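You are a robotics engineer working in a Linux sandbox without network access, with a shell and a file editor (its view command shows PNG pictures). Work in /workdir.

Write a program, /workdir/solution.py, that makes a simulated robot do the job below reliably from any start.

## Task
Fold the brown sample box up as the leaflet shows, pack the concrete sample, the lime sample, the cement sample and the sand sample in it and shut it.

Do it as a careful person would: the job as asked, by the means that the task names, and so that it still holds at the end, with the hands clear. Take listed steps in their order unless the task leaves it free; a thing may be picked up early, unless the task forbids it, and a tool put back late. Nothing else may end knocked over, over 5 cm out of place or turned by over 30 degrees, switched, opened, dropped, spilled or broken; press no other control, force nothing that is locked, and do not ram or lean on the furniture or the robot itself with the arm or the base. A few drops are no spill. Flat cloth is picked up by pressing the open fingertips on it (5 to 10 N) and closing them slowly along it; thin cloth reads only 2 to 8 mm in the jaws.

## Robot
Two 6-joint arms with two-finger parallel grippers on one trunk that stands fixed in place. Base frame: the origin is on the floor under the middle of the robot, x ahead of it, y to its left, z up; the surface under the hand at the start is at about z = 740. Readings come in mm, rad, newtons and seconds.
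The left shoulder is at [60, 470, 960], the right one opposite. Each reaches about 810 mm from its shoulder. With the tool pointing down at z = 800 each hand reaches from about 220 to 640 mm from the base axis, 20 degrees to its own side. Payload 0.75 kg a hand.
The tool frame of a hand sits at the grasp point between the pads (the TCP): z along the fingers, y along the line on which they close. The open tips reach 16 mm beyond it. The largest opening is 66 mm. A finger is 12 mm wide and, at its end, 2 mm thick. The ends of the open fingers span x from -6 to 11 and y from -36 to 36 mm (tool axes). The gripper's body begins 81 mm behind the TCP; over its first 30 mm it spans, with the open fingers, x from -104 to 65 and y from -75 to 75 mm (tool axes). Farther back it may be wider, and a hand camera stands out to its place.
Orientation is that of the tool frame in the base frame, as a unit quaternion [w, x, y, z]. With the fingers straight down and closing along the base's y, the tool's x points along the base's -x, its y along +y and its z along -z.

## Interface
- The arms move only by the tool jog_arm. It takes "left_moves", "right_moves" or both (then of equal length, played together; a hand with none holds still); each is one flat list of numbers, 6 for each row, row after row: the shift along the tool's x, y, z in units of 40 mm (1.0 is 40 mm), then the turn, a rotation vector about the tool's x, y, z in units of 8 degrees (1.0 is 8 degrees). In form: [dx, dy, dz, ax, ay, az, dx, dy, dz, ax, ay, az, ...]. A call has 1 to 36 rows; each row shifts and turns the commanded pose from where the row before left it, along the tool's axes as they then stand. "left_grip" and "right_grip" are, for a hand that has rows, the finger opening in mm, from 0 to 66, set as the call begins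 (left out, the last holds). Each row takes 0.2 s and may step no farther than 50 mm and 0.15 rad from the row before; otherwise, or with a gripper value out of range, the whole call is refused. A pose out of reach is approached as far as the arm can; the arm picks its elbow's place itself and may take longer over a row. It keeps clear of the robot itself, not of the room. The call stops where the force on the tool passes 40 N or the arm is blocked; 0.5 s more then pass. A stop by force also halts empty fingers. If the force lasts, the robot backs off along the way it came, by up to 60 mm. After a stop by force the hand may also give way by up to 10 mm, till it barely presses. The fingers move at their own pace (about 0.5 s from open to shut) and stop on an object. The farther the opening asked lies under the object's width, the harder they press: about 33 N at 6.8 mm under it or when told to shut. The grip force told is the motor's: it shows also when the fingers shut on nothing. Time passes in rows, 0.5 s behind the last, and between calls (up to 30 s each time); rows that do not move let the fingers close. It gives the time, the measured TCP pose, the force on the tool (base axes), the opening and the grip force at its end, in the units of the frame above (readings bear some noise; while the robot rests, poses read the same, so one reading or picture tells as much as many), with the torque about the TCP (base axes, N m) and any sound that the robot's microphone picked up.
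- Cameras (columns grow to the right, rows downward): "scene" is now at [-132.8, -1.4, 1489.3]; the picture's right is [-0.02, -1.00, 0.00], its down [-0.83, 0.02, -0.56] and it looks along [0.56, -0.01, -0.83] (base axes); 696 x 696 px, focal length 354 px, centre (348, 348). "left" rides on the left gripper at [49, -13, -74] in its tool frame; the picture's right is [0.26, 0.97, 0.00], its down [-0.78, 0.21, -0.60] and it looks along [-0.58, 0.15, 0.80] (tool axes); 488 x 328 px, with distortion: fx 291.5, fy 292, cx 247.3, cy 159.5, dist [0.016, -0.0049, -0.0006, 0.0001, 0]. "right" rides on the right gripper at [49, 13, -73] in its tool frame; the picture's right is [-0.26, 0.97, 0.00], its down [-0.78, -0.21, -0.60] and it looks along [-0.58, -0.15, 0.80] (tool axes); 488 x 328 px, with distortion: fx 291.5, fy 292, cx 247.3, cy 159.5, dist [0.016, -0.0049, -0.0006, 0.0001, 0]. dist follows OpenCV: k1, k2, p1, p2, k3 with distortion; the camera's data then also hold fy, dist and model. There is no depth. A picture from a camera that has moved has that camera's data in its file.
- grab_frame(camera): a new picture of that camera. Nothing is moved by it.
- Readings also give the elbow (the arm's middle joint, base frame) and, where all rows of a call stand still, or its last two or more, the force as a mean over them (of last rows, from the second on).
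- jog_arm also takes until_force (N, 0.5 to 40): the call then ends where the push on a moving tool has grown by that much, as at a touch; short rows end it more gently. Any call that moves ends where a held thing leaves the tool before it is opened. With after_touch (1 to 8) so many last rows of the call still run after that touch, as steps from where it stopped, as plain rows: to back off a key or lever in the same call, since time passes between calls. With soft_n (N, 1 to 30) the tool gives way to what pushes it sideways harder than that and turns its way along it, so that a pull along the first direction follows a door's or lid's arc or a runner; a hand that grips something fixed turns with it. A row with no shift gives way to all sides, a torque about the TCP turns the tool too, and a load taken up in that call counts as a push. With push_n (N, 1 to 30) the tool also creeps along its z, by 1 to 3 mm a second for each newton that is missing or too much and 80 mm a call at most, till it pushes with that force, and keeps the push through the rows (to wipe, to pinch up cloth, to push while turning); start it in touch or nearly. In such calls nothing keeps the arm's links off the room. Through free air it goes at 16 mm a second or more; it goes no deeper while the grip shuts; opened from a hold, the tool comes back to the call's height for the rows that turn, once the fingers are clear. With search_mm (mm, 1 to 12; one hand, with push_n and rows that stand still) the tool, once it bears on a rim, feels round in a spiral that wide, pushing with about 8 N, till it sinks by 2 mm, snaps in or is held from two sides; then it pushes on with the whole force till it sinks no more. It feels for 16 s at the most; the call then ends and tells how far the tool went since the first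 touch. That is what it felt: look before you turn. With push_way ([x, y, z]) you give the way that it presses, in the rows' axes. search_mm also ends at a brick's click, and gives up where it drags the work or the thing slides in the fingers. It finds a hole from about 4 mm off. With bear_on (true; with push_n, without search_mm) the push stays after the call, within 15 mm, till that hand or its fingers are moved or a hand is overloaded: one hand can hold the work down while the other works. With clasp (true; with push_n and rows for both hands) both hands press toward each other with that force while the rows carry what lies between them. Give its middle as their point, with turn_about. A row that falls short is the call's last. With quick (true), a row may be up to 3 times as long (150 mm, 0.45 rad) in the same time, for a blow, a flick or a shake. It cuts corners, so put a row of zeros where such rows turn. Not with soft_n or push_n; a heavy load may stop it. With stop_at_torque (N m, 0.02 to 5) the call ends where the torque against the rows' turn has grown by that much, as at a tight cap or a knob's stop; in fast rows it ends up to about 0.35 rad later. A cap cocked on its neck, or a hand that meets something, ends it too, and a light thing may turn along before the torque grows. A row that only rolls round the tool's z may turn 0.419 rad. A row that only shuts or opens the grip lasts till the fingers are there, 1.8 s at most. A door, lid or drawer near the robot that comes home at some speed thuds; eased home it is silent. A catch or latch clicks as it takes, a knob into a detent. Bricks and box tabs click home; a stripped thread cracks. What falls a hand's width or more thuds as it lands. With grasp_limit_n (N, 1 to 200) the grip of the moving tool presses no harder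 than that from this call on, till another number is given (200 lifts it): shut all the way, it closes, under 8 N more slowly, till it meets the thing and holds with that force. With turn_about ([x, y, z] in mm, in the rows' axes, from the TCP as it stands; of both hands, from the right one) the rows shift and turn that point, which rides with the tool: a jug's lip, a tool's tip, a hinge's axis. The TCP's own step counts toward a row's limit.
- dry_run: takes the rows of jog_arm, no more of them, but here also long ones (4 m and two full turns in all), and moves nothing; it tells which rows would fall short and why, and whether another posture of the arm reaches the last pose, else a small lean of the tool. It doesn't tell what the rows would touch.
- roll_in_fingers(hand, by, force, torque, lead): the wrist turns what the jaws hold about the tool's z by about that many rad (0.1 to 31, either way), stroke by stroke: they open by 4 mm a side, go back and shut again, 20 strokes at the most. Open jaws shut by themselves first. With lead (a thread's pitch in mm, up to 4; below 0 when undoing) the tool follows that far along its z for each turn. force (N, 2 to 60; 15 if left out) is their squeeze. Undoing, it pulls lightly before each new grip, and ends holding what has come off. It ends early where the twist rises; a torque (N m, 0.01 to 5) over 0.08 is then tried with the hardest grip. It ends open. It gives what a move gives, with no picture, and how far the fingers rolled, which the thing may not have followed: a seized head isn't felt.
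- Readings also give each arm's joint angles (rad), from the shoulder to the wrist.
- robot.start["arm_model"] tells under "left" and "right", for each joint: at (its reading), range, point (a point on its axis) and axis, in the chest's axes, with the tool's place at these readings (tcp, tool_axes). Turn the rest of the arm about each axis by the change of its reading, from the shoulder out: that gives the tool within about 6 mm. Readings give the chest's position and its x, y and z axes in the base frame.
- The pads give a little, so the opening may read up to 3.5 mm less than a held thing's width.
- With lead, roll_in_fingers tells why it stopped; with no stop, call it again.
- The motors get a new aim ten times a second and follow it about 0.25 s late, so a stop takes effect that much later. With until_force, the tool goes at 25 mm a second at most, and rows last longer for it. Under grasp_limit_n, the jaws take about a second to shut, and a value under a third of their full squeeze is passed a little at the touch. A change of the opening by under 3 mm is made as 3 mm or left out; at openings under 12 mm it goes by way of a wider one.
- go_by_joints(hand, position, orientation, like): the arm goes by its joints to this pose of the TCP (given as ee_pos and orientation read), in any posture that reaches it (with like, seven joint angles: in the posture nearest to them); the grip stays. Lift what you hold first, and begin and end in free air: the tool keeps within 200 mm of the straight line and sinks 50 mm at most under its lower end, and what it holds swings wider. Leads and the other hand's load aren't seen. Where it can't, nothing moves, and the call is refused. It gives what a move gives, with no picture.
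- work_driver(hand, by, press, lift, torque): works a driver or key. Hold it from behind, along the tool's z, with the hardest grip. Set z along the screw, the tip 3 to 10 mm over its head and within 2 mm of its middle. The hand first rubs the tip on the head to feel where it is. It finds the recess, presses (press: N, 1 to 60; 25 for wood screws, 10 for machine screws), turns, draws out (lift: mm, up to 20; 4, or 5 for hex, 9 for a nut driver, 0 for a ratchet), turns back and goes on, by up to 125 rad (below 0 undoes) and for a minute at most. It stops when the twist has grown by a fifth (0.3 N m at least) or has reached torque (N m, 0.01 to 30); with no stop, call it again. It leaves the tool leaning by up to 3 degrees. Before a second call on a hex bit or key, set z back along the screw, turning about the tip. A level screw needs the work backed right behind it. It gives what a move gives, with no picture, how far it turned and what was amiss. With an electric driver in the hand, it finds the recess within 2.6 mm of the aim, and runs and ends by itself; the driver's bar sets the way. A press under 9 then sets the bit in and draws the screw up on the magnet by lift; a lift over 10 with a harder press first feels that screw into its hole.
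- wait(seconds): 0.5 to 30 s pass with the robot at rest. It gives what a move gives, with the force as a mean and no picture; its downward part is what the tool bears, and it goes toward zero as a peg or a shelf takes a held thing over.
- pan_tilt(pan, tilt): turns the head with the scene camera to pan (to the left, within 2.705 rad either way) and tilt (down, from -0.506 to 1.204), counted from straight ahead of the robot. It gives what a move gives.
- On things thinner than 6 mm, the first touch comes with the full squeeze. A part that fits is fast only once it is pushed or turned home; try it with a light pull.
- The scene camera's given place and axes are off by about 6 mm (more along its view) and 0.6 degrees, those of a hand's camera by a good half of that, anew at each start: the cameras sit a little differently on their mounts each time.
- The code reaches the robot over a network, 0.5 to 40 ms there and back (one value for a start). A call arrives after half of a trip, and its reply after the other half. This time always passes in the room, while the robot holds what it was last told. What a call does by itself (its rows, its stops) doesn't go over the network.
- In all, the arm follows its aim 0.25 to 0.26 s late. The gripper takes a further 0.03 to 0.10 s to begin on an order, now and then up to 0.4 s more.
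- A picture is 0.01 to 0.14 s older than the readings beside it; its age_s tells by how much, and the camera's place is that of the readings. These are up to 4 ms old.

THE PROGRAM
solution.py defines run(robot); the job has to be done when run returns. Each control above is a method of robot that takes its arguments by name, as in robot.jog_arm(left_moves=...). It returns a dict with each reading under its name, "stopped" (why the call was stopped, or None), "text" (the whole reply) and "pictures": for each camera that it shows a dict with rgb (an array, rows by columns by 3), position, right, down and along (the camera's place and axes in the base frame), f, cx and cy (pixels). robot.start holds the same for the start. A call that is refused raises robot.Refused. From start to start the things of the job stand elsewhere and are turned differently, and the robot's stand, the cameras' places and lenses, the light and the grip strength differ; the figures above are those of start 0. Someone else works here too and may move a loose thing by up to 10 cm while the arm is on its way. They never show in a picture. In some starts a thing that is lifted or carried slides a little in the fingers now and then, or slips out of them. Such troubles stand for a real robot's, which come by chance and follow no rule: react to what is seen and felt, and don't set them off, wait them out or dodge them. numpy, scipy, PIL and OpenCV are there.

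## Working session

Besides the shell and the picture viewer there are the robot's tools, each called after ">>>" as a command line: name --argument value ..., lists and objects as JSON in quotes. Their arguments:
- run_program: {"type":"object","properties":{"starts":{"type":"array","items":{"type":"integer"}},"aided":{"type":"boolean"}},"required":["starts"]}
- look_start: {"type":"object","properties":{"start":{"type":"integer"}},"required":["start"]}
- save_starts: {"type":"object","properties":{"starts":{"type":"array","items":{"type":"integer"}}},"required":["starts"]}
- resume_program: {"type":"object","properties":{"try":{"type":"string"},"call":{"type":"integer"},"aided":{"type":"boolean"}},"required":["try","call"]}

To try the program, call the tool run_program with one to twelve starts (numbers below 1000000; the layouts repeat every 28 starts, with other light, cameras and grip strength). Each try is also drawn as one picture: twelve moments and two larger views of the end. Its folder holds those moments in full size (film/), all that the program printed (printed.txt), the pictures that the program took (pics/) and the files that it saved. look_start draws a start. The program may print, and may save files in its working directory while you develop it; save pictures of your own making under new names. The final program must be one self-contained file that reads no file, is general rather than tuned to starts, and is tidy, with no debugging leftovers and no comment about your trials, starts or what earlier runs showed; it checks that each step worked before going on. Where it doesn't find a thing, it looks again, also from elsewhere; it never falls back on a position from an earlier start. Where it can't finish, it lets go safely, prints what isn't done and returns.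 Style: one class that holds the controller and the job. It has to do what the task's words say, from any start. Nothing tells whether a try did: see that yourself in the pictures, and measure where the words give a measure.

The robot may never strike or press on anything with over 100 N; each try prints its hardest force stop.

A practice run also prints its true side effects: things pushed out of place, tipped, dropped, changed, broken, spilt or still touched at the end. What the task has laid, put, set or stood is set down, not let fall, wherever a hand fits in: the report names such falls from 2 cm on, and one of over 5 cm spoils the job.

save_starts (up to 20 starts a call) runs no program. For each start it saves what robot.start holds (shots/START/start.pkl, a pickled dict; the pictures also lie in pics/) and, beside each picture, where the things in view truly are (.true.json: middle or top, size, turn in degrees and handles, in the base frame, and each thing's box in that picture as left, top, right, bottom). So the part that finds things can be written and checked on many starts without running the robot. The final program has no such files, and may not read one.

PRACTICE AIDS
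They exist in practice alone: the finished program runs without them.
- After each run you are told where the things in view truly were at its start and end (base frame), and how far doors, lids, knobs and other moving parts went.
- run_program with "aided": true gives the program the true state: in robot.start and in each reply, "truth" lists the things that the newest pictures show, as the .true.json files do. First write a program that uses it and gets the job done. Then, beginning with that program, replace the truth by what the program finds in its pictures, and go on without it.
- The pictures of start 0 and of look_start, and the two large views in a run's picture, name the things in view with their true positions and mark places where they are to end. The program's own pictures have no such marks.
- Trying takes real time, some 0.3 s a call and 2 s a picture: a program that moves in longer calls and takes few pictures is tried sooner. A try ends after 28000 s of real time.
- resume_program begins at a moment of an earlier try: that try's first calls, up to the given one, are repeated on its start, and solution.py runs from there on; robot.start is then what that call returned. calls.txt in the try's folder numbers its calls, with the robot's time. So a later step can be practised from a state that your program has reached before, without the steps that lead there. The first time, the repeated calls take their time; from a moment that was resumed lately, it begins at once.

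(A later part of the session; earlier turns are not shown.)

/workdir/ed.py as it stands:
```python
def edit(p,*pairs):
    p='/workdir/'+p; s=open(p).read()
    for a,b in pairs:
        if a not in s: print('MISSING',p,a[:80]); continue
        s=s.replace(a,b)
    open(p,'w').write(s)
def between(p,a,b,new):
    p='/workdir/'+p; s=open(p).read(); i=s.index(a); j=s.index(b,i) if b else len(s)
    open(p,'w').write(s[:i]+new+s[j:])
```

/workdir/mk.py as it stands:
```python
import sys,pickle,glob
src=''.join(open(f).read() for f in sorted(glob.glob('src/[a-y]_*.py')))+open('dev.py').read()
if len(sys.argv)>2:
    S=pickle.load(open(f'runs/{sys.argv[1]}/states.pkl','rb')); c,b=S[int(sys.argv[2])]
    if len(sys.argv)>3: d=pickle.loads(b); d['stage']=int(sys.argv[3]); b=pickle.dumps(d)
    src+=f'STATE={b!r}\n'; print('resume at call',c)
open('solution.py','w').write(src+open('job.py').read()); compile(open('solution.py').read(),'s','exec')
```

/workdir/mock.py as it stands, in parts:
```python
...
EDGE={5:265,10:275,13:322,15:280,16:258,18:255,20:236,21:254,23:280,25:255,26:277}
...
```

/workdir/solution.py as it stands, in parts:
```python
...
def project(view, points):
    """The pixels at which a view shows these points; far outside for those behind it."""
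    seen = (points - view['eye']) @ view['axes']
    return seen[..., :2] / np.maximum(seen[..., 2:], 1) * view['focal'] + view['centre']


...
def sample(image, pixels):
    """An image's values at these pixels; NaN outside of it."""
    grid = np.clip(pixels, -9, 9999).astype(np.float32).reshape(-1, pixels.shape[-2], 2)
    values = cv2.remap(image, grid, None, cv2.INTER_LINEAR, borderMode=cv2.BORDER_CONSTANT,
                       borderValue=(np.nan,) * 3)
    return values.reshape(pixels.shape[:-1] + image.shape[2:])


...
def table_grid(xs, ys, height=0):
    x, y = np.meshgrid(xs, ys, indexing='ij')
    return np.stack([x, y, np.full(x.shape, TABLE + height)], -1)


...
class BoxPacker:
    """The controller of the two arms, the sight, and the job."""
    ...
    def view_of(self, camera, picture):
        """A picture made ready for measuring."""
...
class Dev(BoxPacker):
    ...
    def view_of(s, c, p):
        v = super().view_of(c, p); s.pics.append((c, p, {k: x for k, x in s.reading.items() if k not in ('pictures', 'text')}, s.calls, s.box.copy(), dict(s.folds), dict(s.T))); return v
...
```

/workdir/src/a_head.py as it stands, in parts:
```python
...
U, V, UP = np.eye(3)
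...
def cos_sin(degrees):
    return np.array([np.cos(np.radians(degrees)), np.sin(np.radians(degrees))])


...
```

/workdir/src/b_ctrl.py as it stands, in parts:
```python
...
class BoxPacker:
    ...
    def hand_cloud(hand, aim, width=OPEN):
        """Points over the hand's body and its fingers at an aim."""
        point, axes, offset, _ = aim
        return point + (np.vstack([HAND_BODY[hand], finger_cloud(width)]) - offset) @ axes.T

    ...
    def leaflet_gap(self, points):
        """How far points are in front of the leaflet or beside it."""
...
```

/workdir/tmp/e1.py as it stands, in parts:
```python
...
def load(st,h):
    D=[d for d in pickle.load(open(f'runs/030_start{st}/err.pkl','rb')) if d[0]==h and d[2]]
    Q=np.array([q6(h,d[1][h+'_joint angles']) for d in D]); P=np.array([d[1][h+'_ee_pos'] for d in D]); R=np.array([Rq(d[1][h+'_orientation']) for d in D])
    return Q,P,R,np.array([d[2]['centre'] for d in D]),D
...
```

```bash
cd /workdir && cat mock.py allmock.sh; cat src/g_fold.py
```

```text
"""offline stand-in: perfect arms, flat-colour pictures of what the program believes"""
import sys,pickle,json,glob,os,io,contextlib
os.chdir('/workdir/tmp'); G={}; exec(open('/workdir/solution.py').read(),G); globals().update({k:v for k,v in G.items() if not k.startswith('__')})
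def truth(n):
    T={}
    for f in glob.glob(f'/workdir/shots/{n}/pics/*.true.json'):
        t=json.load(open(f)); t=t if isinstance(t,list) else t['things']; T.update({x['name']:x for x in t})
    return T
class Mock:
    class Refused(Exception): pass
    def __init__(s,n):
        s.start=pickle.load(open(f'/workdir/shots/{n}/start.pkl','rb')); s.T=truth(n); s.t=0; s.b=None; s.n=n
        s.r={k:v for k,v in s.start.items() if k not in('pictures','arm_model')}; s.r['text']=''
        b=G['BoxPacker'](s); s.pose=dict(b.commanded); s.mount=b.mount; s.calls=0
    def reply(s):
        for h,(p,R) in s.pose.items():
            q=arm_joints(h,p,R); assert q is not None,('unreach',h,p); k=-SIDE[h]; x,y,z,w=Rotation.from_matrix(R).as_quat()
            s.r.update({h+'_ee_pos':list(p),h+'_orientation':[w,x,y,z],h+'_joint angles':[k*q[0],q[1],0,q[2],k*q[3],q[4],k*q[5]]})
        s.r['clock']=s.t; s.calls+=1; return dict(s.r)
    def jog_arm(s,**k):
        for h in HANDS:
            if h+'_moves' not in k: assert h+'_grip' not in k; continue
            M=np.reshape(k[h+'_moves'],(-1,6)); assert len(M)<=36; p,R=s.pose[h]
            for m in M:
                assert np.linalg.norm(m[:3])*40<=50 and np.radians(np.linalg.norm(m[3:])*8)<=.15
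                p=p+R@m[:3]*40; R=R@spin(np.radians(m[3:]*8))
            s.pose[h]=p,R
            if h+'_grip' in k: assert 0<=k[h+'_grip']<=66; s.r[h+'_width']=max(k[h+'_grip'],getattr(s,'held',0))
        s.t+=len(M)*.2+.5; return s.reply()
    def wait(s,seconds): assert .5<=seconds<=30; s.t+=seconds; return s.reply()
    def pan_tilt(s,pan,tilt): return s.reply()
    def go_by_joints(s,hand,position,orientation,like=None):
        w,x,y,z=orientation; s.pose[hand]=np.array(position),Rotation.from_quat([x,y,z,w]).as_matrix(); return s.reply()
    def grab_frame(s,camera):
        c=dict(s.start['pictures'][camera])
        if camera!='scene':
            p,R=s.pose[camera]; c['position']=p+R@s.mount[camera][0]; A=R@s.mount[camera][1]; c.update(right=A[:,0],down=A[:,1],along=A[:,2]); c.pop('dist',0)
        v=dict(eye=c['position'],axes=G['BoxPacker'].axes_of(c),focal=np.array([c['f'],c.get('fy',c['f'])]),centre=np.array([c['cx'],c['cy']])-.5)
        H,W=c['rgb'].shape[:2]; px=np.stack(np.meshgrid(np.arange(W),np.arange(H)),-1).reshape(-1,2).astype(float); t=s.T['brown sample box']
        im=np.full((H*W,3),140,np.uint8); P=on_level(v,px,0); im[(P[:,0]>640)&(P[:,0]<1100)&(abs(P[:,1])<210)]=200
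        im[shows_card(v,panel_frames([*t['centre'][:2],t['yaw']],{}),px)]=(155,135,108); c['rgb']=im.reshape(H,W,3)
        return {'pictures':{camera:c},'text':'','stopped':None}
def see_lid(s,v):
    s.folds.update({'lid':s.folds.get('lid',0),'back wall':max(s.folds.get('back wall',0),12)}); return 1
def blind(M):
    D=G['Dev']; T=M.T; t=T['brown sample box']; pos={k:np.array([*T[k]['centre'][:2],T[k]['yaw']%180]) for k in SAMPLES if k in T}
    for k in SAMPLES: pos.setdefault(k,np.array([560.,400*(-1 if k[0]=='c' else 1),0]))
    def cal(s):
        s.box=np.array([*t['centre'][:2],t['yaw']]); s.shares=[1]; s.front_hand,s.lid_hand=HANDS[::s.near_side()]
        e,l=EDGE.get(M.n,225),{1:535,3:590,9:580,2:620,22:630}.get(M.n,650); s.table_edge=e; s.leaflet=(np.array([l,0,740.]),V,220); s.park(*HANDS)
    D.calibrate=cal; D.confirm_box=lambda s,*a:None; D.see_front=lambda s:s.folds.update(zip(FRONT,[(0,48),(44,48),(90,90,90)][next(M.k)])); M.k=iter(range(3)); D.see_flap=lambda s:s.folds.update({"back wall":12,"lid":2,"flap":55*("flap" in s.folds)}); D.see_ear=lambda s,h,n:(s.inspect(h,70*n[1],95*s.own_side(h)[1]),s.folds.setdefault(n,-10))[1]; D.see_lid=see_lid; D.note=lambda s,r:(G['BoxPacker'].note(s,r),setattr(s,'clicks',2)); D.look=lambda s,c:{'camera':c}; D.track=lambda s,*a,**k:1; D.measure=lambda s,*a,**k:1
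    D.point_of=lambda s,h:s.aimed[h][0]; D.make_up=lambda s,h:None
    D.find_sample=lambda s,v,k,*a,**kw:s.samples.get(k,pos[k]).copy()
    oc=G['BoxPacker'].carry
    def carry(s,h,k,*a): M.held=39 if k==CONCRETE else 45.5; oc(s,h,k,*a); M.held=0
    D.carry=carry; of=G['BoxPacker'].command_for
    def cf(s,h,a):
        s.at_=getattr(s,'at_',{}); s.at_[h]=a; s.n_=getattr(s,'n_',0)+1
        if s.leaflet and s.n_%3==0 and len(s.at_)==2:
            w={x:M.r[x+'_width'] for x in HANDS}; c=s.clearance(h,a,w[h]); P={x:s.at_[x][0]+(np.vstack([HAND_BODY[x],finger_cloud(w[x])])-s.at_[x][2])@s.at_[x][1].T for x in HANDS}
            d=cKDTree(P['left']).query(P['right'])[0].min() if np.linalg.norm(s.at_['left'][0]-s.at_['right'][0])<350 else 999
            key=f'{s.stage}{s.tag}'
            q=s.joints_for(h,a)
            if q is not None and (q[4]<.2 or abs(q[3])>1.6): M.warn[key+' q4']=f'{q[4]:.2f}/{q[3]:.1f}'
            if c<10: M.warn[key+' room']=min(M.warn.get(key+' room',99),round(c))
            if d<10: M.warn[key+' hands']=min(M.warn.get(key+' hands',99),round(d))
        return of(s,h,a)
    D.command_for=cf; M.warn={}; return M
from scipy.spatial import cKDTree
EDGE={5:265,10:275,13:322,15:280,16:258,18:255,20:236,21:254,23:280,25:255,26:277}
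G['log']=lambda *a:G['LOG'].append(' '.join(str(x) for x in a))
if __name__=='__main__':
    for n in map(int,sys.argv[1:]):
        G['LOG'].clear(); M=blind(Mock(n)); G['run'](M); print(n,f't={M.t:.0f}',M.warn,'\n'.join(G['LOG'][-int(os.environ.get('N',12)):]))
cd /workdir; python3 mk.py; (N=1 python3 mock.py $(seq 0 13) > tmp/o1.txt & N=1 python3 mock.py $(seq 14 27) > tmp/o2.txt; wait); cat tmp/o1.txt tmp/o2.txt | grep -v "^ " | grep . | sed "s/raise_panel/rp/g; s/ hands/H/g; s/'//g; s/=== stage.*//; s/Traceback.*//; s/t=[0-9]* //" | cut -c1-170 | tr '\n' '|'
    # ---------------------------------------------------------------- folding

    @staticmethod
    def hinge_of(name):
        """The middle of a flat panel's hinge, and the way out from it."""
        _, (u, v), way, _ = PANELS[name]
        return np.array([u, 183 if name[0] == 'wing' else v, 0.]), np.array([*way, 0.])

    def inspect_panel(self, hand, name, upright=False):
        """A picture along a panel's hinge: a flat one to show how far it has risen, or, of an upright
        panel, one from a little inside, so that its edge stands against the table."""
        hinge, outwards = self.hinge_of(name)
        way = self.own_side(hand) - .4 * outwards * U * upright
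        u, v, _ = hinge + self.own_side(hand) * (25 if upright else 55)
        return self.inspect(hand, u, v, way, 56 if upright else 40)

    def panel_finger(self, hand, name):
        """Gives the maker of aims for an open finger outside a panel: so far out from the panel's
        hinge and so high, pulling inwards and lifting with these forces."""
        hinge, outwards = self.hinge_of(name)
        towards = np.cross(UP, outwards)
        towards *= np.sign(towards @ self.box_axes().T @ (SHOULDER[hand] - self.at(*hinge)))

        def finger(lean, tilt, out, z, pull=0., lift=0., more_tilt=0.):
            axes = leaning(towards, lean, outwards, tilt + more_tilt)
            offset = (2.5 + min(5.5, .55 * lean), OPEN / 2 * np.sign(axes[:, 1] @ outwards), 16)
            return self.aim(hinge + outwards * out + UP * z, axes, offset, UP * lift - outwards * pull)

        for tilt in (12, 9, 6, 3):
            lean = self.least_lean(hand, lambda lean: [finger(lean, tilt, out, 0) for out in (54, -30)])
            outermost = finger(lean, tilt, 62, 0)
            if self.joints_for(hand, outermost) is not None and self.stretch(hand, outermost) < REACH + 20:
                break
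        return partial(finger, lean, tilt)

    @staticmethod
    def crease_load(angle, lever):
        """The force that it takes to bend a crease to this angle."""
        return (1.2 * angle + 18) / lever

    def swing_edge(self, hand, name, width, last, push):
        """Press a finger against a panel's edge, and take that along by friction up to an angle."""
        finger, outwards = self.panel_finger(hand, name), self.hinge_of(name)[1]
        rest = np.clip(self.folds.get(name, 0), 0, last)
        overlap = min(width * cos_sin(rest)[1], 13)
        push *= np.interp(overlap, (2, 6, 11), (1, .5, .25))
        # The front wall's bent top overhangs: there the finger starts farther out and keeps off the table.
        ahead, low, down = (50, 2, 0) if name == 'front wall' and width < 50 else (6, -1, -2 * (overlap < 5))

        def on_edge(angle, load):
            c, s = cos_sin(angle)
            return finger(c * width - overlap / 5, s * width - overlap + low, c * push + s * load, c * load - s * push)

        out, z = width * cos_sin(rest) + [0, low - overlap]
        self.come_down(hand, finger(out + ahead, z + 12 - low), OPEN)
        self.move({hand: [finger(out + 6, z), finger(out + 6, z, 0, 2 * down)]}, step=6)
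        self.move({hand: on_edge(rest, down), **self.braced(outwards * max(push - 3.5, 2))}, step=2, force_step=2)
        self.move({hand: [on_edge(angle, 1.25 * self.crease_load(angle, width))
                          for angle in [*np.arange(rest + 5, last - 2, 5), last]]}, step=3.5)
        return finger

    def raise_panel(self, hand, name, width, angles, dwell, push=6.5, most=np.inf):
        """Lift a panel by its edge until it stays high enough for a finger to get under it. Then bend it
        over through these angles, but no farther once it pushes back with `most`, and keep it there for
        `dwell` seconds, so that it springs back to the angle wanted."""
        radius = width - 13

        def under(angle, share=1):
            (c, s), load = cos_sin(angle), share * self.crease_load(angle, radius)
            return finger(radius * c + 2 * s, radius * s - 2 * c + 1.5, load * s, load * c,
                          np.interp(angle, (60, 140), (0, 12)))

        for more in (0, 1, 2, 3, 4):
            if self.folds.get(name, 0) >= 14:
                break
            finger = self.swing_edge(hand, name, width, 50 if self.folds.get(name, 0) > 5 else 45, push + more)
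            away = (width + 40, 20) if name == 'front wall' else (width + 8, width + 4)
            self.move({hand: finger(*away), **self.braced(ZERO)}, step=6)
            self.folds[name] = 15
            self.measure([self.inspect_panel(hand, name), self.look('scene')], name)
        if self.folds[name] < 10:
            raise RuntimeError('the finger slips off the edge of the card')
        finger = self.swing_edge(hand, name, width, 65, push)
        for top in angles:
            self.lead(hand, [under(top)])
            if top > 130 and -unit(under(top)[3]) @ self.reading[hand + '_contact_force'] > most:
                break
        if top > 160:
            self.move({hand: finger(-radius, 5, 2, -12, 12)}, step=4)
        for part in range(0, dwell, 30):
            self.wait(min(dwell - part, 30))
        self.trim[hand] = np.zeros(6)
        self.move({hand: [under(angle, 0) for angle in np.arange(top - 15, 59, -15)]
                   + [finger(width * .7 + 8, radius), finger(width * .7 + 8, 90)], **self.braced(ZERO)}, step=12)

    def check_fold(self, hand, name, least):
        self.locate_box(scene := self.clear_view())
        self.measure([scene, self.inspect_panel(hand, name, True)], name)
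        if self.folds[name] < least:
            raise RuntimeError('the card has sprung back too far')

    def fold_side(self, far):
        """Raise the near (-1) or the far (1) side."""
        s = -far * self.near_side()
        name, = self.folding = [('side', s)]
        self.bring_box(far * 135.5)
        self.hold_down(self.lid_hand, -50 * s, 10, 38)
        self.raise_panel(self.front_hand, name, 44, (75, 90, 105, 118, 128, 134, 137, 140, 143, 146), 60, most=9)
        self.folds[name] = 83
        self.check_fold(self.front_hand, name, 78)

    def fold_ear(self, hand, name):
        """Swing an ear of a side in with the open fingers, then pinch it against the side to crease it."""
        along, outwards, gap = self.own_side(hand), U * name[1], 22 if hand == self.front_hand else 15

        def finger(out, ahead, width, tilt=0, z=12, lean=None):
            axes = leaning(along, leaned if lean is None else lean, outwards, tilt)
            return self.aim(outwards * (91.5 + out) + along * (68.2 + ahead) + UP * z, axes,
                            (2.5, width / 2 * np.sign(axes[:, 1] @ outwards), 16))

        def swung(angle, radius, width, tilt=0):
            c, s = cos_sin(angle)
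            return finger(2 * c - radius * s, radius * c + 7 * s, width, tilt)

        leaned = self.least_lean(hand, lambda lean: [finger(22, 44, OPEN, 8, lean=lean), finger(-25, -30, -OPEN, lean=lean),
                                                     finger(4, -30, 15, lean=lean)], 22)
        if self.folds[name] < 32:
            back = max(-self.folds[name], 0)
            self.come_down(hand, finger(24 + .7 * back, 44 - .3 * back, OPEN, 8), OPEN)
            self.move({hand: [swung(angle, 43, OPEN, 8) for angle in range(-20 * int(back / 20), 81, 20)]}, step=8)
            self.move({hand: [finger(-42, 64, 46, 4), finger(-2, 64, -46), finger(-2, 36, -46)]}, {hand: 46}, step=20)
        else:
            self.come_down(hand, finger(4, 36, -46), 46)
        self.move({hand: [swung(angle, 38, -OPEN) for angle in (25, 45, 65, 80, 100, 120, 135)]}, {hand: OPEN}, step=8)
        self.move({hand: finger(3 - gap, -27, -gap)}, {hand: gap}, step=12)
        self.wait(3)
        self.move({hand: finger(-30, -24, -56)}, {hand: 56}, step=12)
        self.move({hand: [finger(-38, 12, -56), finger(-38, 20, -56, z=90)]}, step=20)
        self.folds[name] = 85

    def fold_ears(self, hand):
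        """Fold the two ears on this hand's end of the box."""
        self.folding = []
        self.bring_box()
        if hand == self.front_hand:
            self.hold_down(self.lid_hand, 0, 100, 38, 12)
        else:
            self.hold_down(self.front_hand, 0, -50, 40, 12)
        for s in (1, -1):
            name, tries = ('front ear' if hand == self.front_hand else 'back ear', s), 3
            while self.see_ear(hand, name) < 60:
                if not tries:
                    raise RuntimeError('an ear has sprung back')
                self.fold_ear(hand, name)
                tries -= 1

    def see_ear(self, hand, name):
        """Find an ear's angle. It stands in front of other card, so it is told by its dark cut edge."""
        way = self.own_side(hand) - .45 * name[1] * U
        view = self.inspect(hand, 72 * name[1], 92 * way[1], way)
        self.track([view], [('side', name[1])])
        dark = cv2.morphologyEx(view['rgb'][..., 1], cv2.MORPH_BLACKHAT, np.ones((7, 7)))
        dark = cv2.GaussianBlur(np.minimum(dark, .2), (0, 0), 1.5)
        top = (RIM_PANEL == list(PANELS).index(name)) & (abs(RIM[:, 0]) > 124)

        def darkness(angle):
            points = on_panels(panel_frames(self.box, {**self.folds, name: angle}), RIM_PANEL[top], RIM[top, :3])
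            return np.nan_to_num(sample(dark, project(view, points))).mean()

        angles = np.arange(-44, 121, 4)
        wrong = self.disagreement([view], [(self.box, {**self.folds, name: angle}) for angle in angles])
        self.folds[name] = angles[np.argmax([darkness(angle) for angle in angles] - wrong / 1e4)]
        return self.folds[name]

    def front_edge(self):
        """The place (v, z) of the inner wall's edge."""
        angles = np.cumsum([self.folds.get(name, 0) for name in FRONT])
        out, z = cos_sin(angles) @ FRONT_WIDTHS
        return -71.6 - out, z

    def lift_end(self, hand, length, top, least_tilt, push):
        """Lift all the flat panels on a hand's end of the box by their edge, up to the angle `top`,
        so that they stay a little off the table."""
        def finger(out, z, *forces, angle=0):
            return self.finger(hand, outwards[1] * (71.7 + out), z, OPEN, max(15 - 1.1 * angle, least_tilt), *forces)

        def on_edge(angle, push, lift):
            c, s = cos_sin(angle)
            return finger(c * (length - angle / 12), s * length - 1, c * push + s * lift, c * lift - s * push, angle=angle)

        outwards = self.own_side(hand)
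        self.come_down(hand, finger(length + 6, 12), OPEN)
        self.move({hand: [finger(length + 6, -1, 0, lift) for lift in (0, -3)]}, step=6)
        self.move({hand: on_edge(0, push, -2), **self.braced(outwards * push / 2)}, step=2, force_step=2)
        self.move({hand: [on_edge(angle, push, 1) for angle in top * np.linspace(.15, 1, 10) ** 1.7]}, step=7)
        self.move({hand: [on_edge(.7 * top, push, 0), on_edge(.4 * top, push / 2, 0), finger(length + 13, 50)],
                   **self.braced(ZERO)}, step=12)

    def straddle(self, pairs, *forces):
        """Lead the front hand's outer and inner fingertip through these pairs of places (v, z)."""
        hand = self.front_hand
        for outer, inner in pairs:
            across = np.subtract(inner, outer)
            aim = self.finger(hand, *np.add(inner, outer) / 2, 0, np.degrees(np.arctan2(*across[::-1])), *forces)
            self.make_up(hand)
            self.move({hand: aim}, {hand: np.hypot(*across)}, step=4, rows=2)
        self.trim[hand] = np.zeros(6)

    def crease_wall_top(self):
        """Press the front wall down with the inner finger while the outer one keeps the wall's top up.
        Of the two creases that lie close together there, this breaks the right one."""
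        v, z = self.front_edge()
        self.folds['front wall'] = slope = np.degrees(np.arctan2(z, -71.6 - v))
        self.swing_edge(self.front_hand, 'front wall', np.hypot(z, v + 71.6), max(slope + 8, 55), 6)
        self.straddle((((-123, 40), (-70, 51)), ((-123, 22), (-86, 29)), ((-122, 14), (-93, 19)), ((-121, 9), (-98, 12)),
                       ((-119, 5), (-102, 5)), ((-117, 6), (-105, 4)), ((-115, 7), (-106, 4))), 0, -1)
        self.wait(3)
        self.straddle((((-135, 12), (-100, 12)), ((-155, 40), (-100, 40)), ((-155, 85), (-100, 85))))
        self.folds.update({'front wall': 8, 'wall top': 45})

    def roll_front(self):
        """Stand the front wall up with the outer finger. Then roll the inner wall over the ears with the
        inner one, and pinch the double wall. Bent over any sooner, it would drag the ears along."""
        hand, finger = self.front_hand, partial(self.finger, self.front_hand)

        def under(angle):
            (c, s), load = cos_sin(angle), 1.2 * self.crease_load(angle, 28)
            return finger(-71.6 - 28 * c - 2 * s, 28 * s - 2 * c + 1.5, OPEN, 58, load * s, load * c)

        self.come_down(hand, finger(min(self.front_edge()[0], -108) - 12, 14, OPEN, 58), OPEN)
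        self.move({hand: [finger(-100, 14, OPEN, 58), under(50), under(65)]}, step=5)
        self.lead(hand, [under(80), under(90), under(92)])
        self.straddle((((-73, 26), (-44, 69)), ((-73, 24), (-41, 60)), ((-73, 21), (-39, 52)), ((-73, 18), (-38, 44)),
                       ((-73, 15), (-38, 36)), ((-73, 12), (-39, 27)), ((-73, 11), (-43, 19)), ((-73, 11), (-48, 13))), 4, -1)
        for width in (21, 17, 13, 9):
            self.move({hand: finger(width / 2 - 73, 11 - width / 6, 0, 0)}, {hand: width}, step=4, rows=2)
        if self.reading[hand + '_width'] > 22:
            raise RuntimeError('the inner wall has not rolled in')
        self.pinch_front()

    def pinch_front(self):
        """Pinch the double wall and rock the hand, which draws the inner wall's tabs down into their slots."""
        hand, pinch = self.front_hand, partial(self.finger, self.front_hand, -68.5, 11, 0)
        for _ in range(5):
            self.move({hand: pinch(8)}, {hand: 15 if self.reading[hand + '_width'] < 11 else 0}, rows=3)
            self.move({hand: [pinch(8), pinch(-2)]}, {hand: 0}, rows=4)
            if self.clicks >= 2:
                break
        for limit in (15, 8, 4):
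            self.move({hand: pinch(0)}, {hand: 0}, rows=4, grasp_limit_n=limit)
        self.move({hand: pinch(0)}, {hand: self.reading[hand + '_width'] + 15}, rows=3, grasp_limit_n=200)
        self.move({hand: self.above(pinch(0), 80)}, step=15)

    def choose_shape(self, views, names, shapes):
        """Find the angles of the named folds, starting from those shapes that agree best with the views.
        Returns how well the views confirm them."""
        options, fits = [(self.box, self.folds | dict(zip(names, angles))) for angles in shapes], []
        for i in self.disagreement(views, options).argsort()[:3]:
            self.box, self.folds = options[i]
            share = self.track(views, names)
            fits.append((share, self.box, self.folds))
        merit = [fit[0] for fit in fits] / (self.disagreement(views, [fit[1:] for fit in fits]) + 1)
        share, self.box, self.folds = fits[merit.argmax()]
        return share

    def see_front(self):
        """Find how far the front wall has got. It stays upright only once the inner wall is rolled in."""
        views = [self.inspect(self.front_hand, 0, -100), self.look('scene')]
        if 'inner wall' not in self.folds:
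            self.choose_shape(views, FRONT[:2], ((0, 0), (0, 25), (0, 48), (25, 0), (25, 48), (44, 0), (44, 48)))
            return
        self.choose_shape(views, FRONT, ((44, 48, 0), (50, 48, 28), (50, 52, 60), (90, 90, 90)))
        if self.folds['front wall'] > 72:
            self.folds.update(dict.fromkeys(FRONT, 90))
            self.track(views)

    def click_front(self):
        """Press the top of the double wall, then over each of its tabs, until both have clicked into the floor."""
        hand = self.front_hand

        def press(u, z, force=0):
            return self.aim((u, -65, z), leaning(-V, -4), TIP, -UP * force)

        self.locate_box(self.clear_view())
        for u in (0, 40, -40):
            self.come_down(hand, press(u, 58), 40)
            self.move({hand: press(u, 47)}, step=5)
            for force in (5, 10, 15, 20):
                self.move({hand: press(u, 46, force)}, rows=2)
            self.move({hand: [press(u, 47), press(u, 90)]})
            if self.clicks >= 2:
                return

    def fold_front(self):
        """Raise the front wall, roll its top and the inner wall over the ears, and click the tabs home."""
        self.folding = FRONT
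        self.bring_box()
        self.hold_down(self.lid_hand, 0, 55, 44)
        for push in (5.5, 6.5, 7.5, 8.5):
            if self.front_edge()[1] < 8 and 'inner wall' not in self.folds:
                self.lift_end(self.front_hand, 91.1, 48, -6, push)
                self.see_front()
        if self.front_edge()[1] >= 8 and self.folds['wall top'] < 42 and 'inner wall' not in self.folds:
            self.crease_wall_top()
            self.see_front()
        if self.folds['wall top'] < 38 and 'inner wall' not in self.folds:
            raise RuntimeError('the top of the front wall is not creased')
        if self.folds['front wall'] < 35:
            self.raise_panel(self.front_hand, 'front wall', 45, (78, 78), 1)
            self.see_front()
            if self.folds['front wall'] < 25:
                raise RuntimeError('the front wall has not come up')
        if self.folds.setdefault('inner wall', 0) != 90:
            self.roll_front()
            self.folds.update(dict.fromkeys(FRONT, 90))
        elif self.clicks < 2:
            self.come_down(self.front_hand, self.finger(self.front_hand, -66, 11, 0, 0), 34)
            self.pinch_front()
        self.click_front()
        self.see_front()
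        if self.folds['inner wall'] != 90 or self.clicks < 2:
            raise RuntimeError('the tabs of the inner wall are not home')

    def fold_wing(self, far):
        """Raise the lid's near (-1) or far (1) wing."""
        s = -far * self.near_side()
        name, = self.folding = [('wing', s)]
        self.bring_box(far * 123.5)
        self.hold_down(self.front_hand, -35 * s, 166, 44)
        self.raise_panel(self.lid_hand, name, 36.5, (*range(75, 151, 15), 168, 168), 2, 8.5)
        self.folds[name] = 90
        self.check_fold(self.lid_hand, name, 88)

    def hold_floor(self):
        self.bear_down(self.front_hand, self.finger(self.front_hand, -10, CARD, 0, 20, 0, -15))

    def see_flap(self):
        """Find the flap's angle, and those of the creases that it hangs on."""
        views = [self.inspect(self.lid_hand, 0, 230), self.look('scene')]
        self.choose_shape(views, BACK + ['flap'], np.array([*np.ndindex(4, 3, 5)]) * (8, 8, 20))

    def bend_flap(self):
        """Pinch the flap by its faces, and turn it over about its crease."""
        hand, (v, z) = self.lid_hand, self.lid_end()
        slope = self.folds['back wall'] + self.folds['lid']
        first = min(90 - slope - self.folds['flap'], 52)

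        def pinch(tilt, v=v, z=max(z, 22)):
            return self.backed(self.finger(hand, v, z, 0, tilt), 9)

        self.come_down(hand, self.backed(pinch(first), 50), OPEN)
        self.move({hand: pinch(first)}, step=10)
        self.move({hand: pinch(first)}, {hand: 0}, rows=5)
        self.move({hand: [pinch(tilt, 246, 14) for tilt in np.linspace(first - 10, -20, 6)]}, step=8)
        self.lead(hand, [pinch(-25, 246, 14)] * 2)
        self.wait(10)
        self.trim[hand] = np.zeros(6)
        self.move({hand: pinch(32 - slope)}, step=8)
        self.move({hand: [self.aimed[hand], self.backed(self.aimed[hand], 55)]}, {hand: 30}, step=12, rows=2)

    def fold_flap(self):
        """The flap is too stiff to be lifted by its edge alone: lift the lid, and take it from there."""
        self.folding = BACK + ['flap']
        self.bring_box()
        self.hold_floor()
        for push in (4, 5, 6, 7):
            if self.lid_end()[1] < 12 and self.folds.get('flap', 0) < 15:
                self.lift_end(self.lid_hand, 210.3, 35, 15, push)
                self.see_flap()
        if self.folds['flap'] < 45:
            self.bend_flap()
            self.see_flap()
        if self.folds['flap'] < 45:
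            raise RuntimeError('the flap has not come up')
```

```bash
cd /workdir && cat src/h_shut.py; sed -n 60,160p src/c_sight.py
```

```text
    # ---------------------------------------------------------------- the lid

    def behind_lid(self, wall, lid, along, width, tilt, force):
        """An aim for a fingertip of the lid hand on the back of the lid, `along` from its hinge,
        with the back wall and the lid at these angles over the table."""
        way, normal = cos_sin(lid), cos_sin(lid + 90)
        v, z = np.array([71.7, CARD / 2]) + 43.1 * cos_sin(wall) + along * way - normal * CARD / 2
        return self.finger(self.lid_hand, v, z, width, tilt, -force * normal[0], force * normal[1])

    def lid_end(self):
        """The place (v, z) of the crease between the lid and its flap."""
        wall = self.folds.get('back wall', 0)
        return np.array([71.7, 0]) + 43.1 * cos_sin(wall) + 133 * cos_sin(wall + self.folds.get('lid', 0))

    def see_lid(self, views):
        """Find the angles of the back wall and the lid, which may be far from what is expected of them."""
        sprung = [(wall, lid) for wall in range(0, 57, 14) for lid in range(0, 57, 14)]
        return self.choose_shape(views, BACK, sprung + [(70, 30), (70, 70), (75, 90), (88, 78), (88, 92)])

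    def raise_back_wall(self):
        """Get a finger under the lid and push it up, until the back wall stands against the ears."""
        hand = self.lid_hand

        def under(angle, share):
            bend = self.folds.get('lid', 0)
            lid = angle + bend + share * (.64 * max(bend, 0) + 10)
            return self.behind_lid(angle, lid, 112, OPEN, np.interp(angle, (30, 90), (45, 30)), 1.2 * share)

        self.folding = BACK
        self.bring_box()
        self.hold_floor()
        v, z = self.lid_end()
        self.come_down(hand, self.finger(hand, v + 32, max(z - 20, 12), OPEN, 45), OPEN)
        self.move({hand: [self.finger(hand, v + ahead, max(z - 25, z / 3, 4), OPEN, 45) for ahead in (10, -18)]}, step=8)
        rest = self.folds.get('back wall', 0)
        self.move({hand: [under(angle, min((angle - rest) / 15, 1)) for angle in np.linspace(rest + 5, 70, 7)]}, step=8)
        self.lead(hand, [under(angle, 1) for angle in (78, 86, 91, 91)])
        self.wait(5)
        self.trim[hand] = np.zeros(6)
        self.move({hand: [under(angle, 0) for angle in (80, 65, 50, 35)] + [self.backed(under(35, 0), 90)]}, step=15)
        self.folds['back wall'] = 42
        self.see_lid([self.clear_view()])
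        if not self.back_is_up():
            raise RuntimeError('the back wall has not come up')

    def cupped(self, tilt, push):
        """The lid hand's aim with its outer fingertip behind the back wall; the less it is tilted,
        the lower its inner fingertip holds the lid."""
        return self.finger(self.lid_hand, 72, min(26 + tilt / 2, 38), OPEN, tilt, push, -3)

    def lay_lid_over(self):
        """Push the back wall upright, and the lid over the box."""
        hand, wall, bend = self.lid_hand, self.folds['back wall'], max(self.folds['lid'], 0)
        self.bear_down(self.front_hand, self.finger(self.front_hand, -65, 46, -36, 56, 0, -8), 36)
        if wall + bend < 72:
            self.come_down(hand, self.finger(hand, self.lid_end()[0] + 85, 90, -70, 45), OPEN)
            way = [self.behind_lid(angle, angle * 1.1 + bend, 105, -70, 45, 1)
                   for angle in np.linspace(wall - 10, 90, 6) if angle + bend < 100]
            way += [self.behind_lid(91, lid, along, -70, 45, 3) for lid, along in ((108, 100), (112, 58), (125, 58), (138, 58))
                    if lid > 90 + bend]
            self.move({hand: way}, step=10)
        else:
            way = [self.behind_lid(angle, angle, -7, OPEN, 56, 2) for angle in np.linspace(wall - 8, 90, 6)]
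            self.come_down(hand, self.finger(hand, 165, 34, OPEN, 56), OPEN)
            self.move({hand: way + [self.cupped(48, 2)]}, step=5)
        self.lead(hand, [self.cupped(tilt, 2) for tilt in (42, 34, 29)])
        self.move({self.front_hand: [self.finger(self.front_hand, v, z, -36, 56) for v, z in ((-66, 49), (-76, 54), (-112, 60))]}, step=10)
        self.holding_down = None
        self.folds.update({'back wall': 90, 'lid': 65, 'flap': 58})

    def lower_lid(self, tilt, angle):
        """Tilt the lid hand on until the lid is seen at this angle. Returns the hand's tilt."""
        for _ in range(4):
            self.track([self.look('scene')], ['lid', 'flap'])
            if self.folds['lid'] > angle - 2:
                break
            tilt -= .8 * min(angle - self.folds['lid'], 8)
            self.lead(self.lid_hand, [self.cupped(tilt, 2)])
        return tilt

    def tuck_flap(self, tilt):
        """Sweep the flap's edge in over the front wall, and lower it into the box along the fingers."""
        front, back = self.front_hand, self.lid_hand

        def ramp(v, z, push=0):
            return self.finger(front, v, z, -4, 35, push)

        self.move({front: ramp(-112, 66)}, {front: 0}, step=12)
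        tilt = self.lower_lid(tilt, 68)
        high = np.clip(self.lid_end()[1] - 26, 52, 66)
        self.move({front: ramp(-96, high)}, step=8)
        self.settle(front)
        self.move({front: [ramp(-82, high - 2, 1), ramp(-71, 52, 3), ramp(-58, 50, 4), ramp(-55, 47, 4)],
                   back: [self.cupped(tilt, push) for push in (2, 3, 4, 4)]}, step=3, force_step=1.5)
        self.lead(front, [ramp(-55, 47, 4)])
        for tilt in np.linspace(tilt - 4, min(tilt - 16, 10), 4):
            self.make_up(back)
            self.move({back: self.cupped(tilt, 4), front: ramp(-57, 47, 3)}, step=3)
            if self.reading[back + '_contact_force'][2] > 20:
                break
        self.trim[front] = np.zeros(6)
        self.move({front: ramp(-70, 59), back: self.cupped(tilt, 1)}, step=3, force_step=2)
        self.move({front: [ramp(-90, 70), ramp(-95, 95)]}, step=12)
        self.trim[back] = np.zeros(6)
        self.move({back: [self.finger(back, 79, 58, OPEN, 14), self.finger(back, 100, 110, OPEN, 14)]}, step=10)
        self.folds.update({'back wall': 86, 'lid': 90, 'flap': 88})

    def press_lid(self):
        """Press the lid's end flush with the walls, and give the creases time to set."""
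        def press(z):
            return self.aim((0, -46, z), leaning(-V, 20), (8, 0, 16))

        hand = self.front_hand
        self.come_down(hand, press(self.lid_end()[1] + 14), 50, 9)
        for z in (60, 54, 49, 46, 45):
            self.lead(hand, [press(z)])
            if self.reading[hand + '_contact_force'][2] > 14:
                break
        self.wait(20)
        self.lift_off(hand)
        self.folds.update({'back wall': 87, 'lid': 93})

    def lid_gape(self, views):
        """By how many degrees the lid is from lying level."""
        self.locate_box(views[0], 0)
        if self.see_lid(views) < .6:
            raise RuntimeError('the box is not where it can be made out')
        return 180 - self.folds['back wall'] - self.folds['lid']

    def tuck_flap_again(self, gape):
        """Take the lid as it lies, with the flap's edge caught on the front wall, and tuck that in."""
        self.come_down(self.front_hand, self.finger(self.front_hand, -112, 66, -4, 35), 0, 9)
        self.come_down(self.lid_hand, self.finger(self.lid_hand, 86, 44, OPEN, gape + 10), OPEN, 9)
        self.lead(self.lid_hand, [self.cupped(gape + 7, 1)])
        self.tuck_flap(gape + 7)

    def shut(self):
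        """Shut the lid, and see that it stays so."""
        if not self.back_is_up():
            self.raise_back_wall()
        if (gape := self.lid_gape([self.clear_view()])) > 30:
            self.bring_box()
            self.lay_lid_over()
            self.tuck_flap(29)
            gape = self.lid_gape([self.clear_view()])
        if gape < 13:
            self.press_lid()
            self.wait(10)
            gape = self.lid_gape([self.clear_view(), self.inspect(self.lid_hand, 0, 20, elevation=35)])
            self.park(*HANDS)
            if gape < 5 and self.folds['back wall'] > 80:
                return
        if 9 < gape <= 30:
            self.tuck_flap_again(gape)
        raise RuntimeError('the lid has not stayed shut')

        return {**view, 'eye': eye + axes @ error[:3], 'axes': axes @ spin(error[3:])}

    @staticmethod
    def match_outline(view, frames, radius):
        """Pair points of the box's silhouette with the card's edge, sought `radius` pixels to either
        side. Gives the points' places in RIM, the edge's pixels, its normals, and how many were sought."""
        points = on_panels(frames, RIM_PANEL, RIM[:, :3])
        pixels = project(view, points)
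        index = np.flatnonzero(np.isfinite(sample(view['card'], pixels)))
        if len(index) == 0:
            return index, np.zeros((0, 2)), np.zeros((0, 2)), 0
        ahead = on_panels(frames, RIM_PANEL[index], RIM[index, :3] + RIM[index, 3:])
        pixels = pixels[index]
        normals = (project(view, ahead) - pixels) @ np.array([[0, 1], [-1, 0]])
        normals /= np.linalg.norm(normals, axis=1)[:, None] + 1e-9
        broad = np.maximum(2.5, 4 * view['focal'][0] / np.linalg.norm(points[index] - view['eye'], axis=1))
        sides = [shows_card(view, frames, pixels + normals * np.reshape(reach, (-1, 1)))
                 for reach in (-broad, -.05, .05, broad)]
        edge = (sides[0] == sides[1]) & (sides[1] != sides[2]) & (sides[2] == sides[3])
        if not edge.any():
            return index[:0], np.zeros((0, 2)), np.zeros((0, 2)), 0
        index, pixels = index[edge], pixels[edge]
        normals = normals[edge] * np.where(sides[1][edge], 1, -1)[:, None]
        steps = np.arange(-radius - 2.5, radius + 2.6, .5)
        profile = sample(view['card'], pixels[:, None] + normals[:, None] * steps[:, None])
        drop = profile[:, :-10] + profile[:, 2:-8] - profile[:, 8:-2] - profile[:, 10:]
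        steps, sought = steps[5:-5], np.isfinite(drop[:, drop.shape[1] // 2]).sum()
        best = np.nan_to_num(drop * (1 - .3 * abs(steps) / radius)).argmax(1)
        window = np.clip(best[:, None] + np.arange(11), 0, profile.shape[1] - 1)
        cut = np.take_along_axis(profile, window, 1)
        inside, outside = cut[:, :2].mean(1), cut[:, -2:].mean(1)
        found = (inside - outside > .35) & (outside < .5) & np.isfinite(cut).all(1)
        share = (cut[found] - outside[found, None]) / (inside - outside)[found, None]
        shift = steps[best[found]] + .5 * (np.clip(share, 0, 1)[:, 1:-1].sum(1) - 4.5)
        return index[found], pixels[found] + normals[found] * shift[:, None], normals[found], sought

    def fit(self, model, start, mean, spread, radii):
        """Fit the numbers x so that the box's silhouette lies on the card's edges. model(x) gives
        pairs of a view and panel frames. Returns x, and each view's share of edges met."""
        def misses(x):
            return [((project(view, on_panels(frames, RIM_PANEL[index], RIM[index, :3])) - pixels)
                     * normals).sum(1) for (view, frames), (index, pixels, normals, _) in zip(model(x), matches)]

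        def residuals(scaled):
            miss = np.concatenate(misses(mean + scaled * spread))
            soft = max(.7, radius / 6)
            return np.r_[np.sign(miss) * np.sqrt(np.log1p((miss / soft) ** 2)) * .5, scaled]

        x = np.array(start, float)
        for radius in radii:
            matches = [self.match_outline(view, frames, radius * (.4 if view['camera'] == 'scene' else 1) + 1)
                       for view, frames in model(x)]
            result = least_squares(residuals, (x - mean) / spread, max_nfev=6, ftol=1e-3)
            x = mean + result.x * spread
        return x, [(abs(miss) < 1.5).sum() / max(match[3], 30) for miss, match in zip(misses(x), matches)]

    def track(self, views, free=(), shift=4., radii=(12, 6, 3)):
        """Update the box's pose, and the angles of the folds named in `free`, from these views.
        Returns the share of the silhouette that the best of the views confirms."""
        def model(x):
            frames = panel_frames(x[:3], {**self.folds, **dict(zip(free, x[3:]))})
            return [(view, frames) for view in views]

        start = np.r_[self.box, [self.folds.get(name, 0) for name in free]]
        x, shares = self.fit(model, start, start, np.r_[shift, shift, shift / 2, [10] * len(free)], radii)
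        self.box = x[:3]
        self.folds.update(zip(free, x[3:]))
        return max(shares)

    def find_blank(self, view):
        """Seek the flat blank all over the table. Returns how well it was found."""
        cell = 4.
        xs, ys = np.arange(40, 880, cell), np.arange(-660, 660, cell)
        card = np.nan_to_num(np.clip(sample(view['card'], project(view, table_grid(xs, ys))), 0, 1) - .5)
        ticks = np.arange(-64, 65) * cell
        flat = np.zeros((len(ticks),) * 2, np.float32)
        for panel in PANELS.values():
            for outline in panel[3]:
                corners = (np.array(outline) - [0, 60])[:, ::-1] / cell + 64
                cv2.fillConvexPoly(flat, np.round(corners * 16).astype(np.int32), 1, shift=4)
        pattern = 2 * flat - cv2.dilate(flat, np.ones((15, 15)))
        found = []
        for yaw in range(0, 360, 4):
            turned = cv2.warpAffine(pattern, cv2.getRotationMatrix2D((64, 64), yaw, 1), flat.shape)
            _, score, _, (j, i) = cv2.minMaxLoc(cv2.matchTemplate(card, turned, cv2.TM_CCORR))
            found.append((score, *(np.array([xs[i + 64], ys[j + 64]]) - 60 * cos_sin(yaw + 90)), yaw))
        first = max(found)
        second = max(f for f in found if abs(wrap(f[3] - first[3])) > 90)
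        self.folds, tried = {}, []
        for _, x, y, yaw in (first, second):
            self.box = np.array([x, y, wrap(yaw)], float)
            tried.append((self.track([view], shift=15, radii=(15, 8, 4, 3)), tuple(self.box)))
        share, box = max(tried)
        self.box = np.array(box)
        return share
```

```bash
cd /workdir && cat > tmp/p88.py <<'E'
from ed import *
edit('mock.py',("e,l=EDGE.get(M.n,225),{1:535,3:590,9:580,2:620,22:630}.get(M.n,650); s.table_edge=e; s.leaflet=(np.array([l,0,740.]),V,220);",
 "s.table_edge=EDGE.get(M.n,225); L=T['leaflet']; al=-np.r_[cos_sin(L['yaw']),0]; s.leaflet=(np.array([*L['centre'][:2],740.])+97*np.cross(UP,al),al,220);"),
 ("if s.leaflet and s.n_%3==0 and len(s.at_)==2:","if s.leaflet and (c:=s.leaflet_gap(s.hand_cloud(h,a,M.r[h+'_width'])).min())<20: k=f'{s.stage}{s.tag} LEAF'; M.warn[k]=min(M.warn.get(k,99),round(c))\n        if 0:"))
E
PYTHONPATH=. python3 tmp/p88.py && time ./allmock.sh
```

```text
bash: ./allmock.sh: Permission denied

real	0m0.001s
user	0m0.000s
sys	0m0.000s
```

```bash
cd /workdir && time bash allmock.sh
```

```text
0 {} GAVE UP leaflet|1 {} GAVE UP leaflet|2 {} GAVE UP leaflet|3 {} GAVE UP leaflet|4 {} GAVE UP leaflet|5 {} GAVE UP leaflet|6 {} GAVE UP leaflet|7 {} GAVE UP leaflet|8 {} GAVE UP leaflet|9 {} GAVE UP leaflet|10 {} GAVE UP leaflet|11 {} GAVE UP leaflet|12 {} GAVE UP leaflet|13 {} GAVE UP leaflet|14 {} GAVE UP leaflet|15 {} GAVE UP leaflet|16 {} GAVE UP leaflet|17 {} GAVE UP leaflet|18 {} GAVE UP leaflet|19 {} GAVE UP leaflet|20 {} GAVE UP leaflet|21 {} GAVE UP leaflet|22 {} GAVE UP leaflet|23 {} GAVE UP leaflet|24 {} GAVE UP leaflet|25 {} GAVE UP leaflet|26 {} GAVE UP leaflet|27 {} GAVE UP leaflet|
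real	0m1.677s
user	0m2.226s
sys	0m0.290s
```

```bash
cd /workdir && cat > tmp/leaftab.py <<'E'
import pickle,numpy as np,glob,re,json
T={}
for d in sorted(glob.glob('runs/0[6-9]*_start*'),reverse=True):
    n=int(d.split('start')[1])%28
    if n in T: continue
    try: P=pickle.load(open(d+'/pics.pkl','rb'))
    except Exception: continue
    if not P or 'leaflet' not in P[0][6]: continue
    S=pickle.load(open(d+'/states.pkl','rb'))
    if 0 not in S: continue
    st=pickle.loads(S[max(S)][1]); t=P[0][6]['leaflet']
    T[n]=dict(leaflet={'centre':t['centre'],'yaw':t['yaw']},edge=float(st['table_edge']))
    al=-np.r_[np.cos(np.radians(t['yaw'])),np.sin(np.radians(t['yaw']))]; foot=np.array(t['centre'][:2])+97*np.array([-al[1],al[0]])
    m,a,h=st['leaflet']; print(n,foot.round(),(m[:2]-foot).round(),round(np.degrees(np.arctan2(a[1],a[0]))-180-t['yaw'],1),round(h),T[n]['edge'],end=' | ')
json.dump(T,open('tmp/leaf.json','w')); print(sorted(set(range(28))-set(T)))
E
python3 tmp/leaftab.py; python3 -c "
import sys; sys.argv=['x']
import json,glob
for f in glob.glob('/workdir/shots/1/pics/*.true.json'):
    t=json.load(open(f)); t=t if isinstance(t,list) else t['things']; print([x['name'] for x in t])"
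```

```text
7 [650. -28.] [14.  4.] 0.2 223 224.0 | [0, 1, 2, 3, 4, 5, 6, 8, 9, 10, 11, 12, 13, 14, 15, 16, 17, 18, 19, 20, 21, 22, 23, 24, 25, 26, 27]
['brown sample box', 'concrete sample', 'brown sample box inside', 'lime sample', 'cement sample', 'sand sample', 'brown sample box front wall', 'brown sample box wall top', 'brown sample box inner wall', 'brown sample box left front ear', 'brown sample box right front ear', 'brown sample box left side', 'brown sample box right side', 'brown sample box right back ear', 'brown sample box right lid wing', 'brown sample box back wall']
['brown sample box', 'concrete sample', 'brown sample box inside', 'lime sample', 'cement sample', 'sand sample', 'brown sample box front wall', 'brown sample box wall top', 'brown sample box inner wall', 'brown sample box left front ear', 'brown sample box right front ear', 'brown sample box left side', 'brown sample box right side', 'brown sample box right back ear', 'brown sample box right lid wing', 'brown sample box back wall']
['brown sample box', 'concrete sample', 'brown sample box inside', 'lime sample', 'cement sample', 'sand sample', 'brown sample box front wall', 'brown sample box wall top', 'brown sample box inner wall', 'brown sample box left front ear', 'brown sample box right front ear', 'brown sample box left side', 'brown sample box right side', 'brown sample box right back ear', 'brown sample box right lid wing', 'brown sample box back wall']
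```

```bash
cd /workdir && sed -i "s/if not P or 'leaflet' not in P\[0\]\[6\]: continue/P=[p for p in P if 'leaflet' in p[6]]\n    if not P: continue/" tmp/leaftab.py && python3 tmp/leaftab.py
```

```text
18 [ 747. -119.] [39. 71.] 4.5 142 272.0 | 17 [674. -95.] [21. 37.] -0.1 184 227.0 | 13 [712.  96.] [19. -4.] -0.2 222 320.0 | 8 [631.  77.] [18. -1.] 1.1 223 227.0 | 4 [604.  -4.] [22.  6.] -1.6 222 221.0 | 2 [654.  27.] [-1. 75.] -4.8 149 215.0 | 1 [536.  -1.] [18.  1.] -0.1 222 230.0 | 27 [ 688. -141.] [22. -5.] 0.0 222 227.0 | 26 [717.  33.] [19.  3.] 0.2 220 269.0 | 25 [711. -47.] [ 7. 63.] 0.5 159 263.0 | 24 [676.  10.] [  0. 108.] -0.7 115 221.0 | 9 [602.  -5.] [12.  1.] 0.1 224 221.0 | 23 [675. 205.] [14.  3.] 0.4 221 266.0 | 22 [647.  70.] [-4. 74.] 3.7 145 224.0 | 21 [711. 110.] [15.  2.] 0.5 222 269.0 | 20 [634.  46.] [18.  2.] -0.1 223 227.0 | 19 [670.  52.] [ 1. 78.] 1.7 144 221.0 | 16 [736. -72.] [ 6. 70.] 2.4 143 266.0 | 15 [727. -88.] [9. 0.] -0.3 223 260.0 | 12 [ 659. -137.] [16. 67.] -1.8 153 227.0 | 6 [602.  54.] [24.  6.] 1.8 222 224.0 | 14 [710.  12.] [15.  4.] 0.2 222 221.0 | 11 [618. -20.] [14. -4.] 0.4 222 227.0 | 10 [736. 204.] [11. -4.] -0.1 223 263.0 | 7 [650. -28.] [16.  4.] -0.2 222 227.0 | 5 [739. 118.] [12. 10.] 0.7 223 266.0 | 3 [621.  80.] [14. 12.] 0.6 222 227.0 | 0 [689.  13.] [12.  5.] 0.9 221 221.0 | []
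```

```bash
cd /workdir && cat > tmp/leafview.py <<'E'
import pickle,numpy as np,cv2,sys
G={}; exec(open('solution.py').read(),G); globals().update({k:v for k,v in G.items() if not k.startswith('__')})
def load(run):
    P=pickle.load(open(f'runs/{run}/pics.pkl','rb')); S=pickle.load(open(f'runs/{run}/states.pkl','rb'))
    b=BoxPacker.__new__(BoxPacker); b.__dict__.update(pickle.loads(S[1][1]))
    p=[p for p in P if p[0]=='scene' and p[3]<=S[1][0]][-1]; b.reading=p[2]
    return b,b.view_of('scene',p[1]),[q[6]['leaflet'] for q in P if 'leaflet' in q[6]][0]
if __name__=='__main__':
    ims=[]
    for run in sys.argv[1:]:
        b,v,t=load(run)
        xs, ys = np.arange(170, 1450, 3.), np.arange(-560, 560, 4.)
        c=np.nan_to_num(sample(v['rgb'], project(v, table_grid(xs, ys))))
        im=np.uint8(np.clip(c*140,0,255))[::-1,::-1,::-1].copy(); w=(c.min(2)>1.15)[::-1,::-1]
        raw=cv2.resize(np.uint8(v['raw'])[130:400,220:480,::-1],(280,427))
        ims.append(np.hstack([raw,im,np.dstack([w*255]*3).astype(np.uint8)]))
    cv2.imwrite('tmp/m.png',np.vstack([np.hstack(ims[i:i+2]) for i in range(0,len(ims),2)]))
E
python3 tmp/leafview.py 087_start52 084_start50 087_start74 087_start57
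```

```text
(no output)
```

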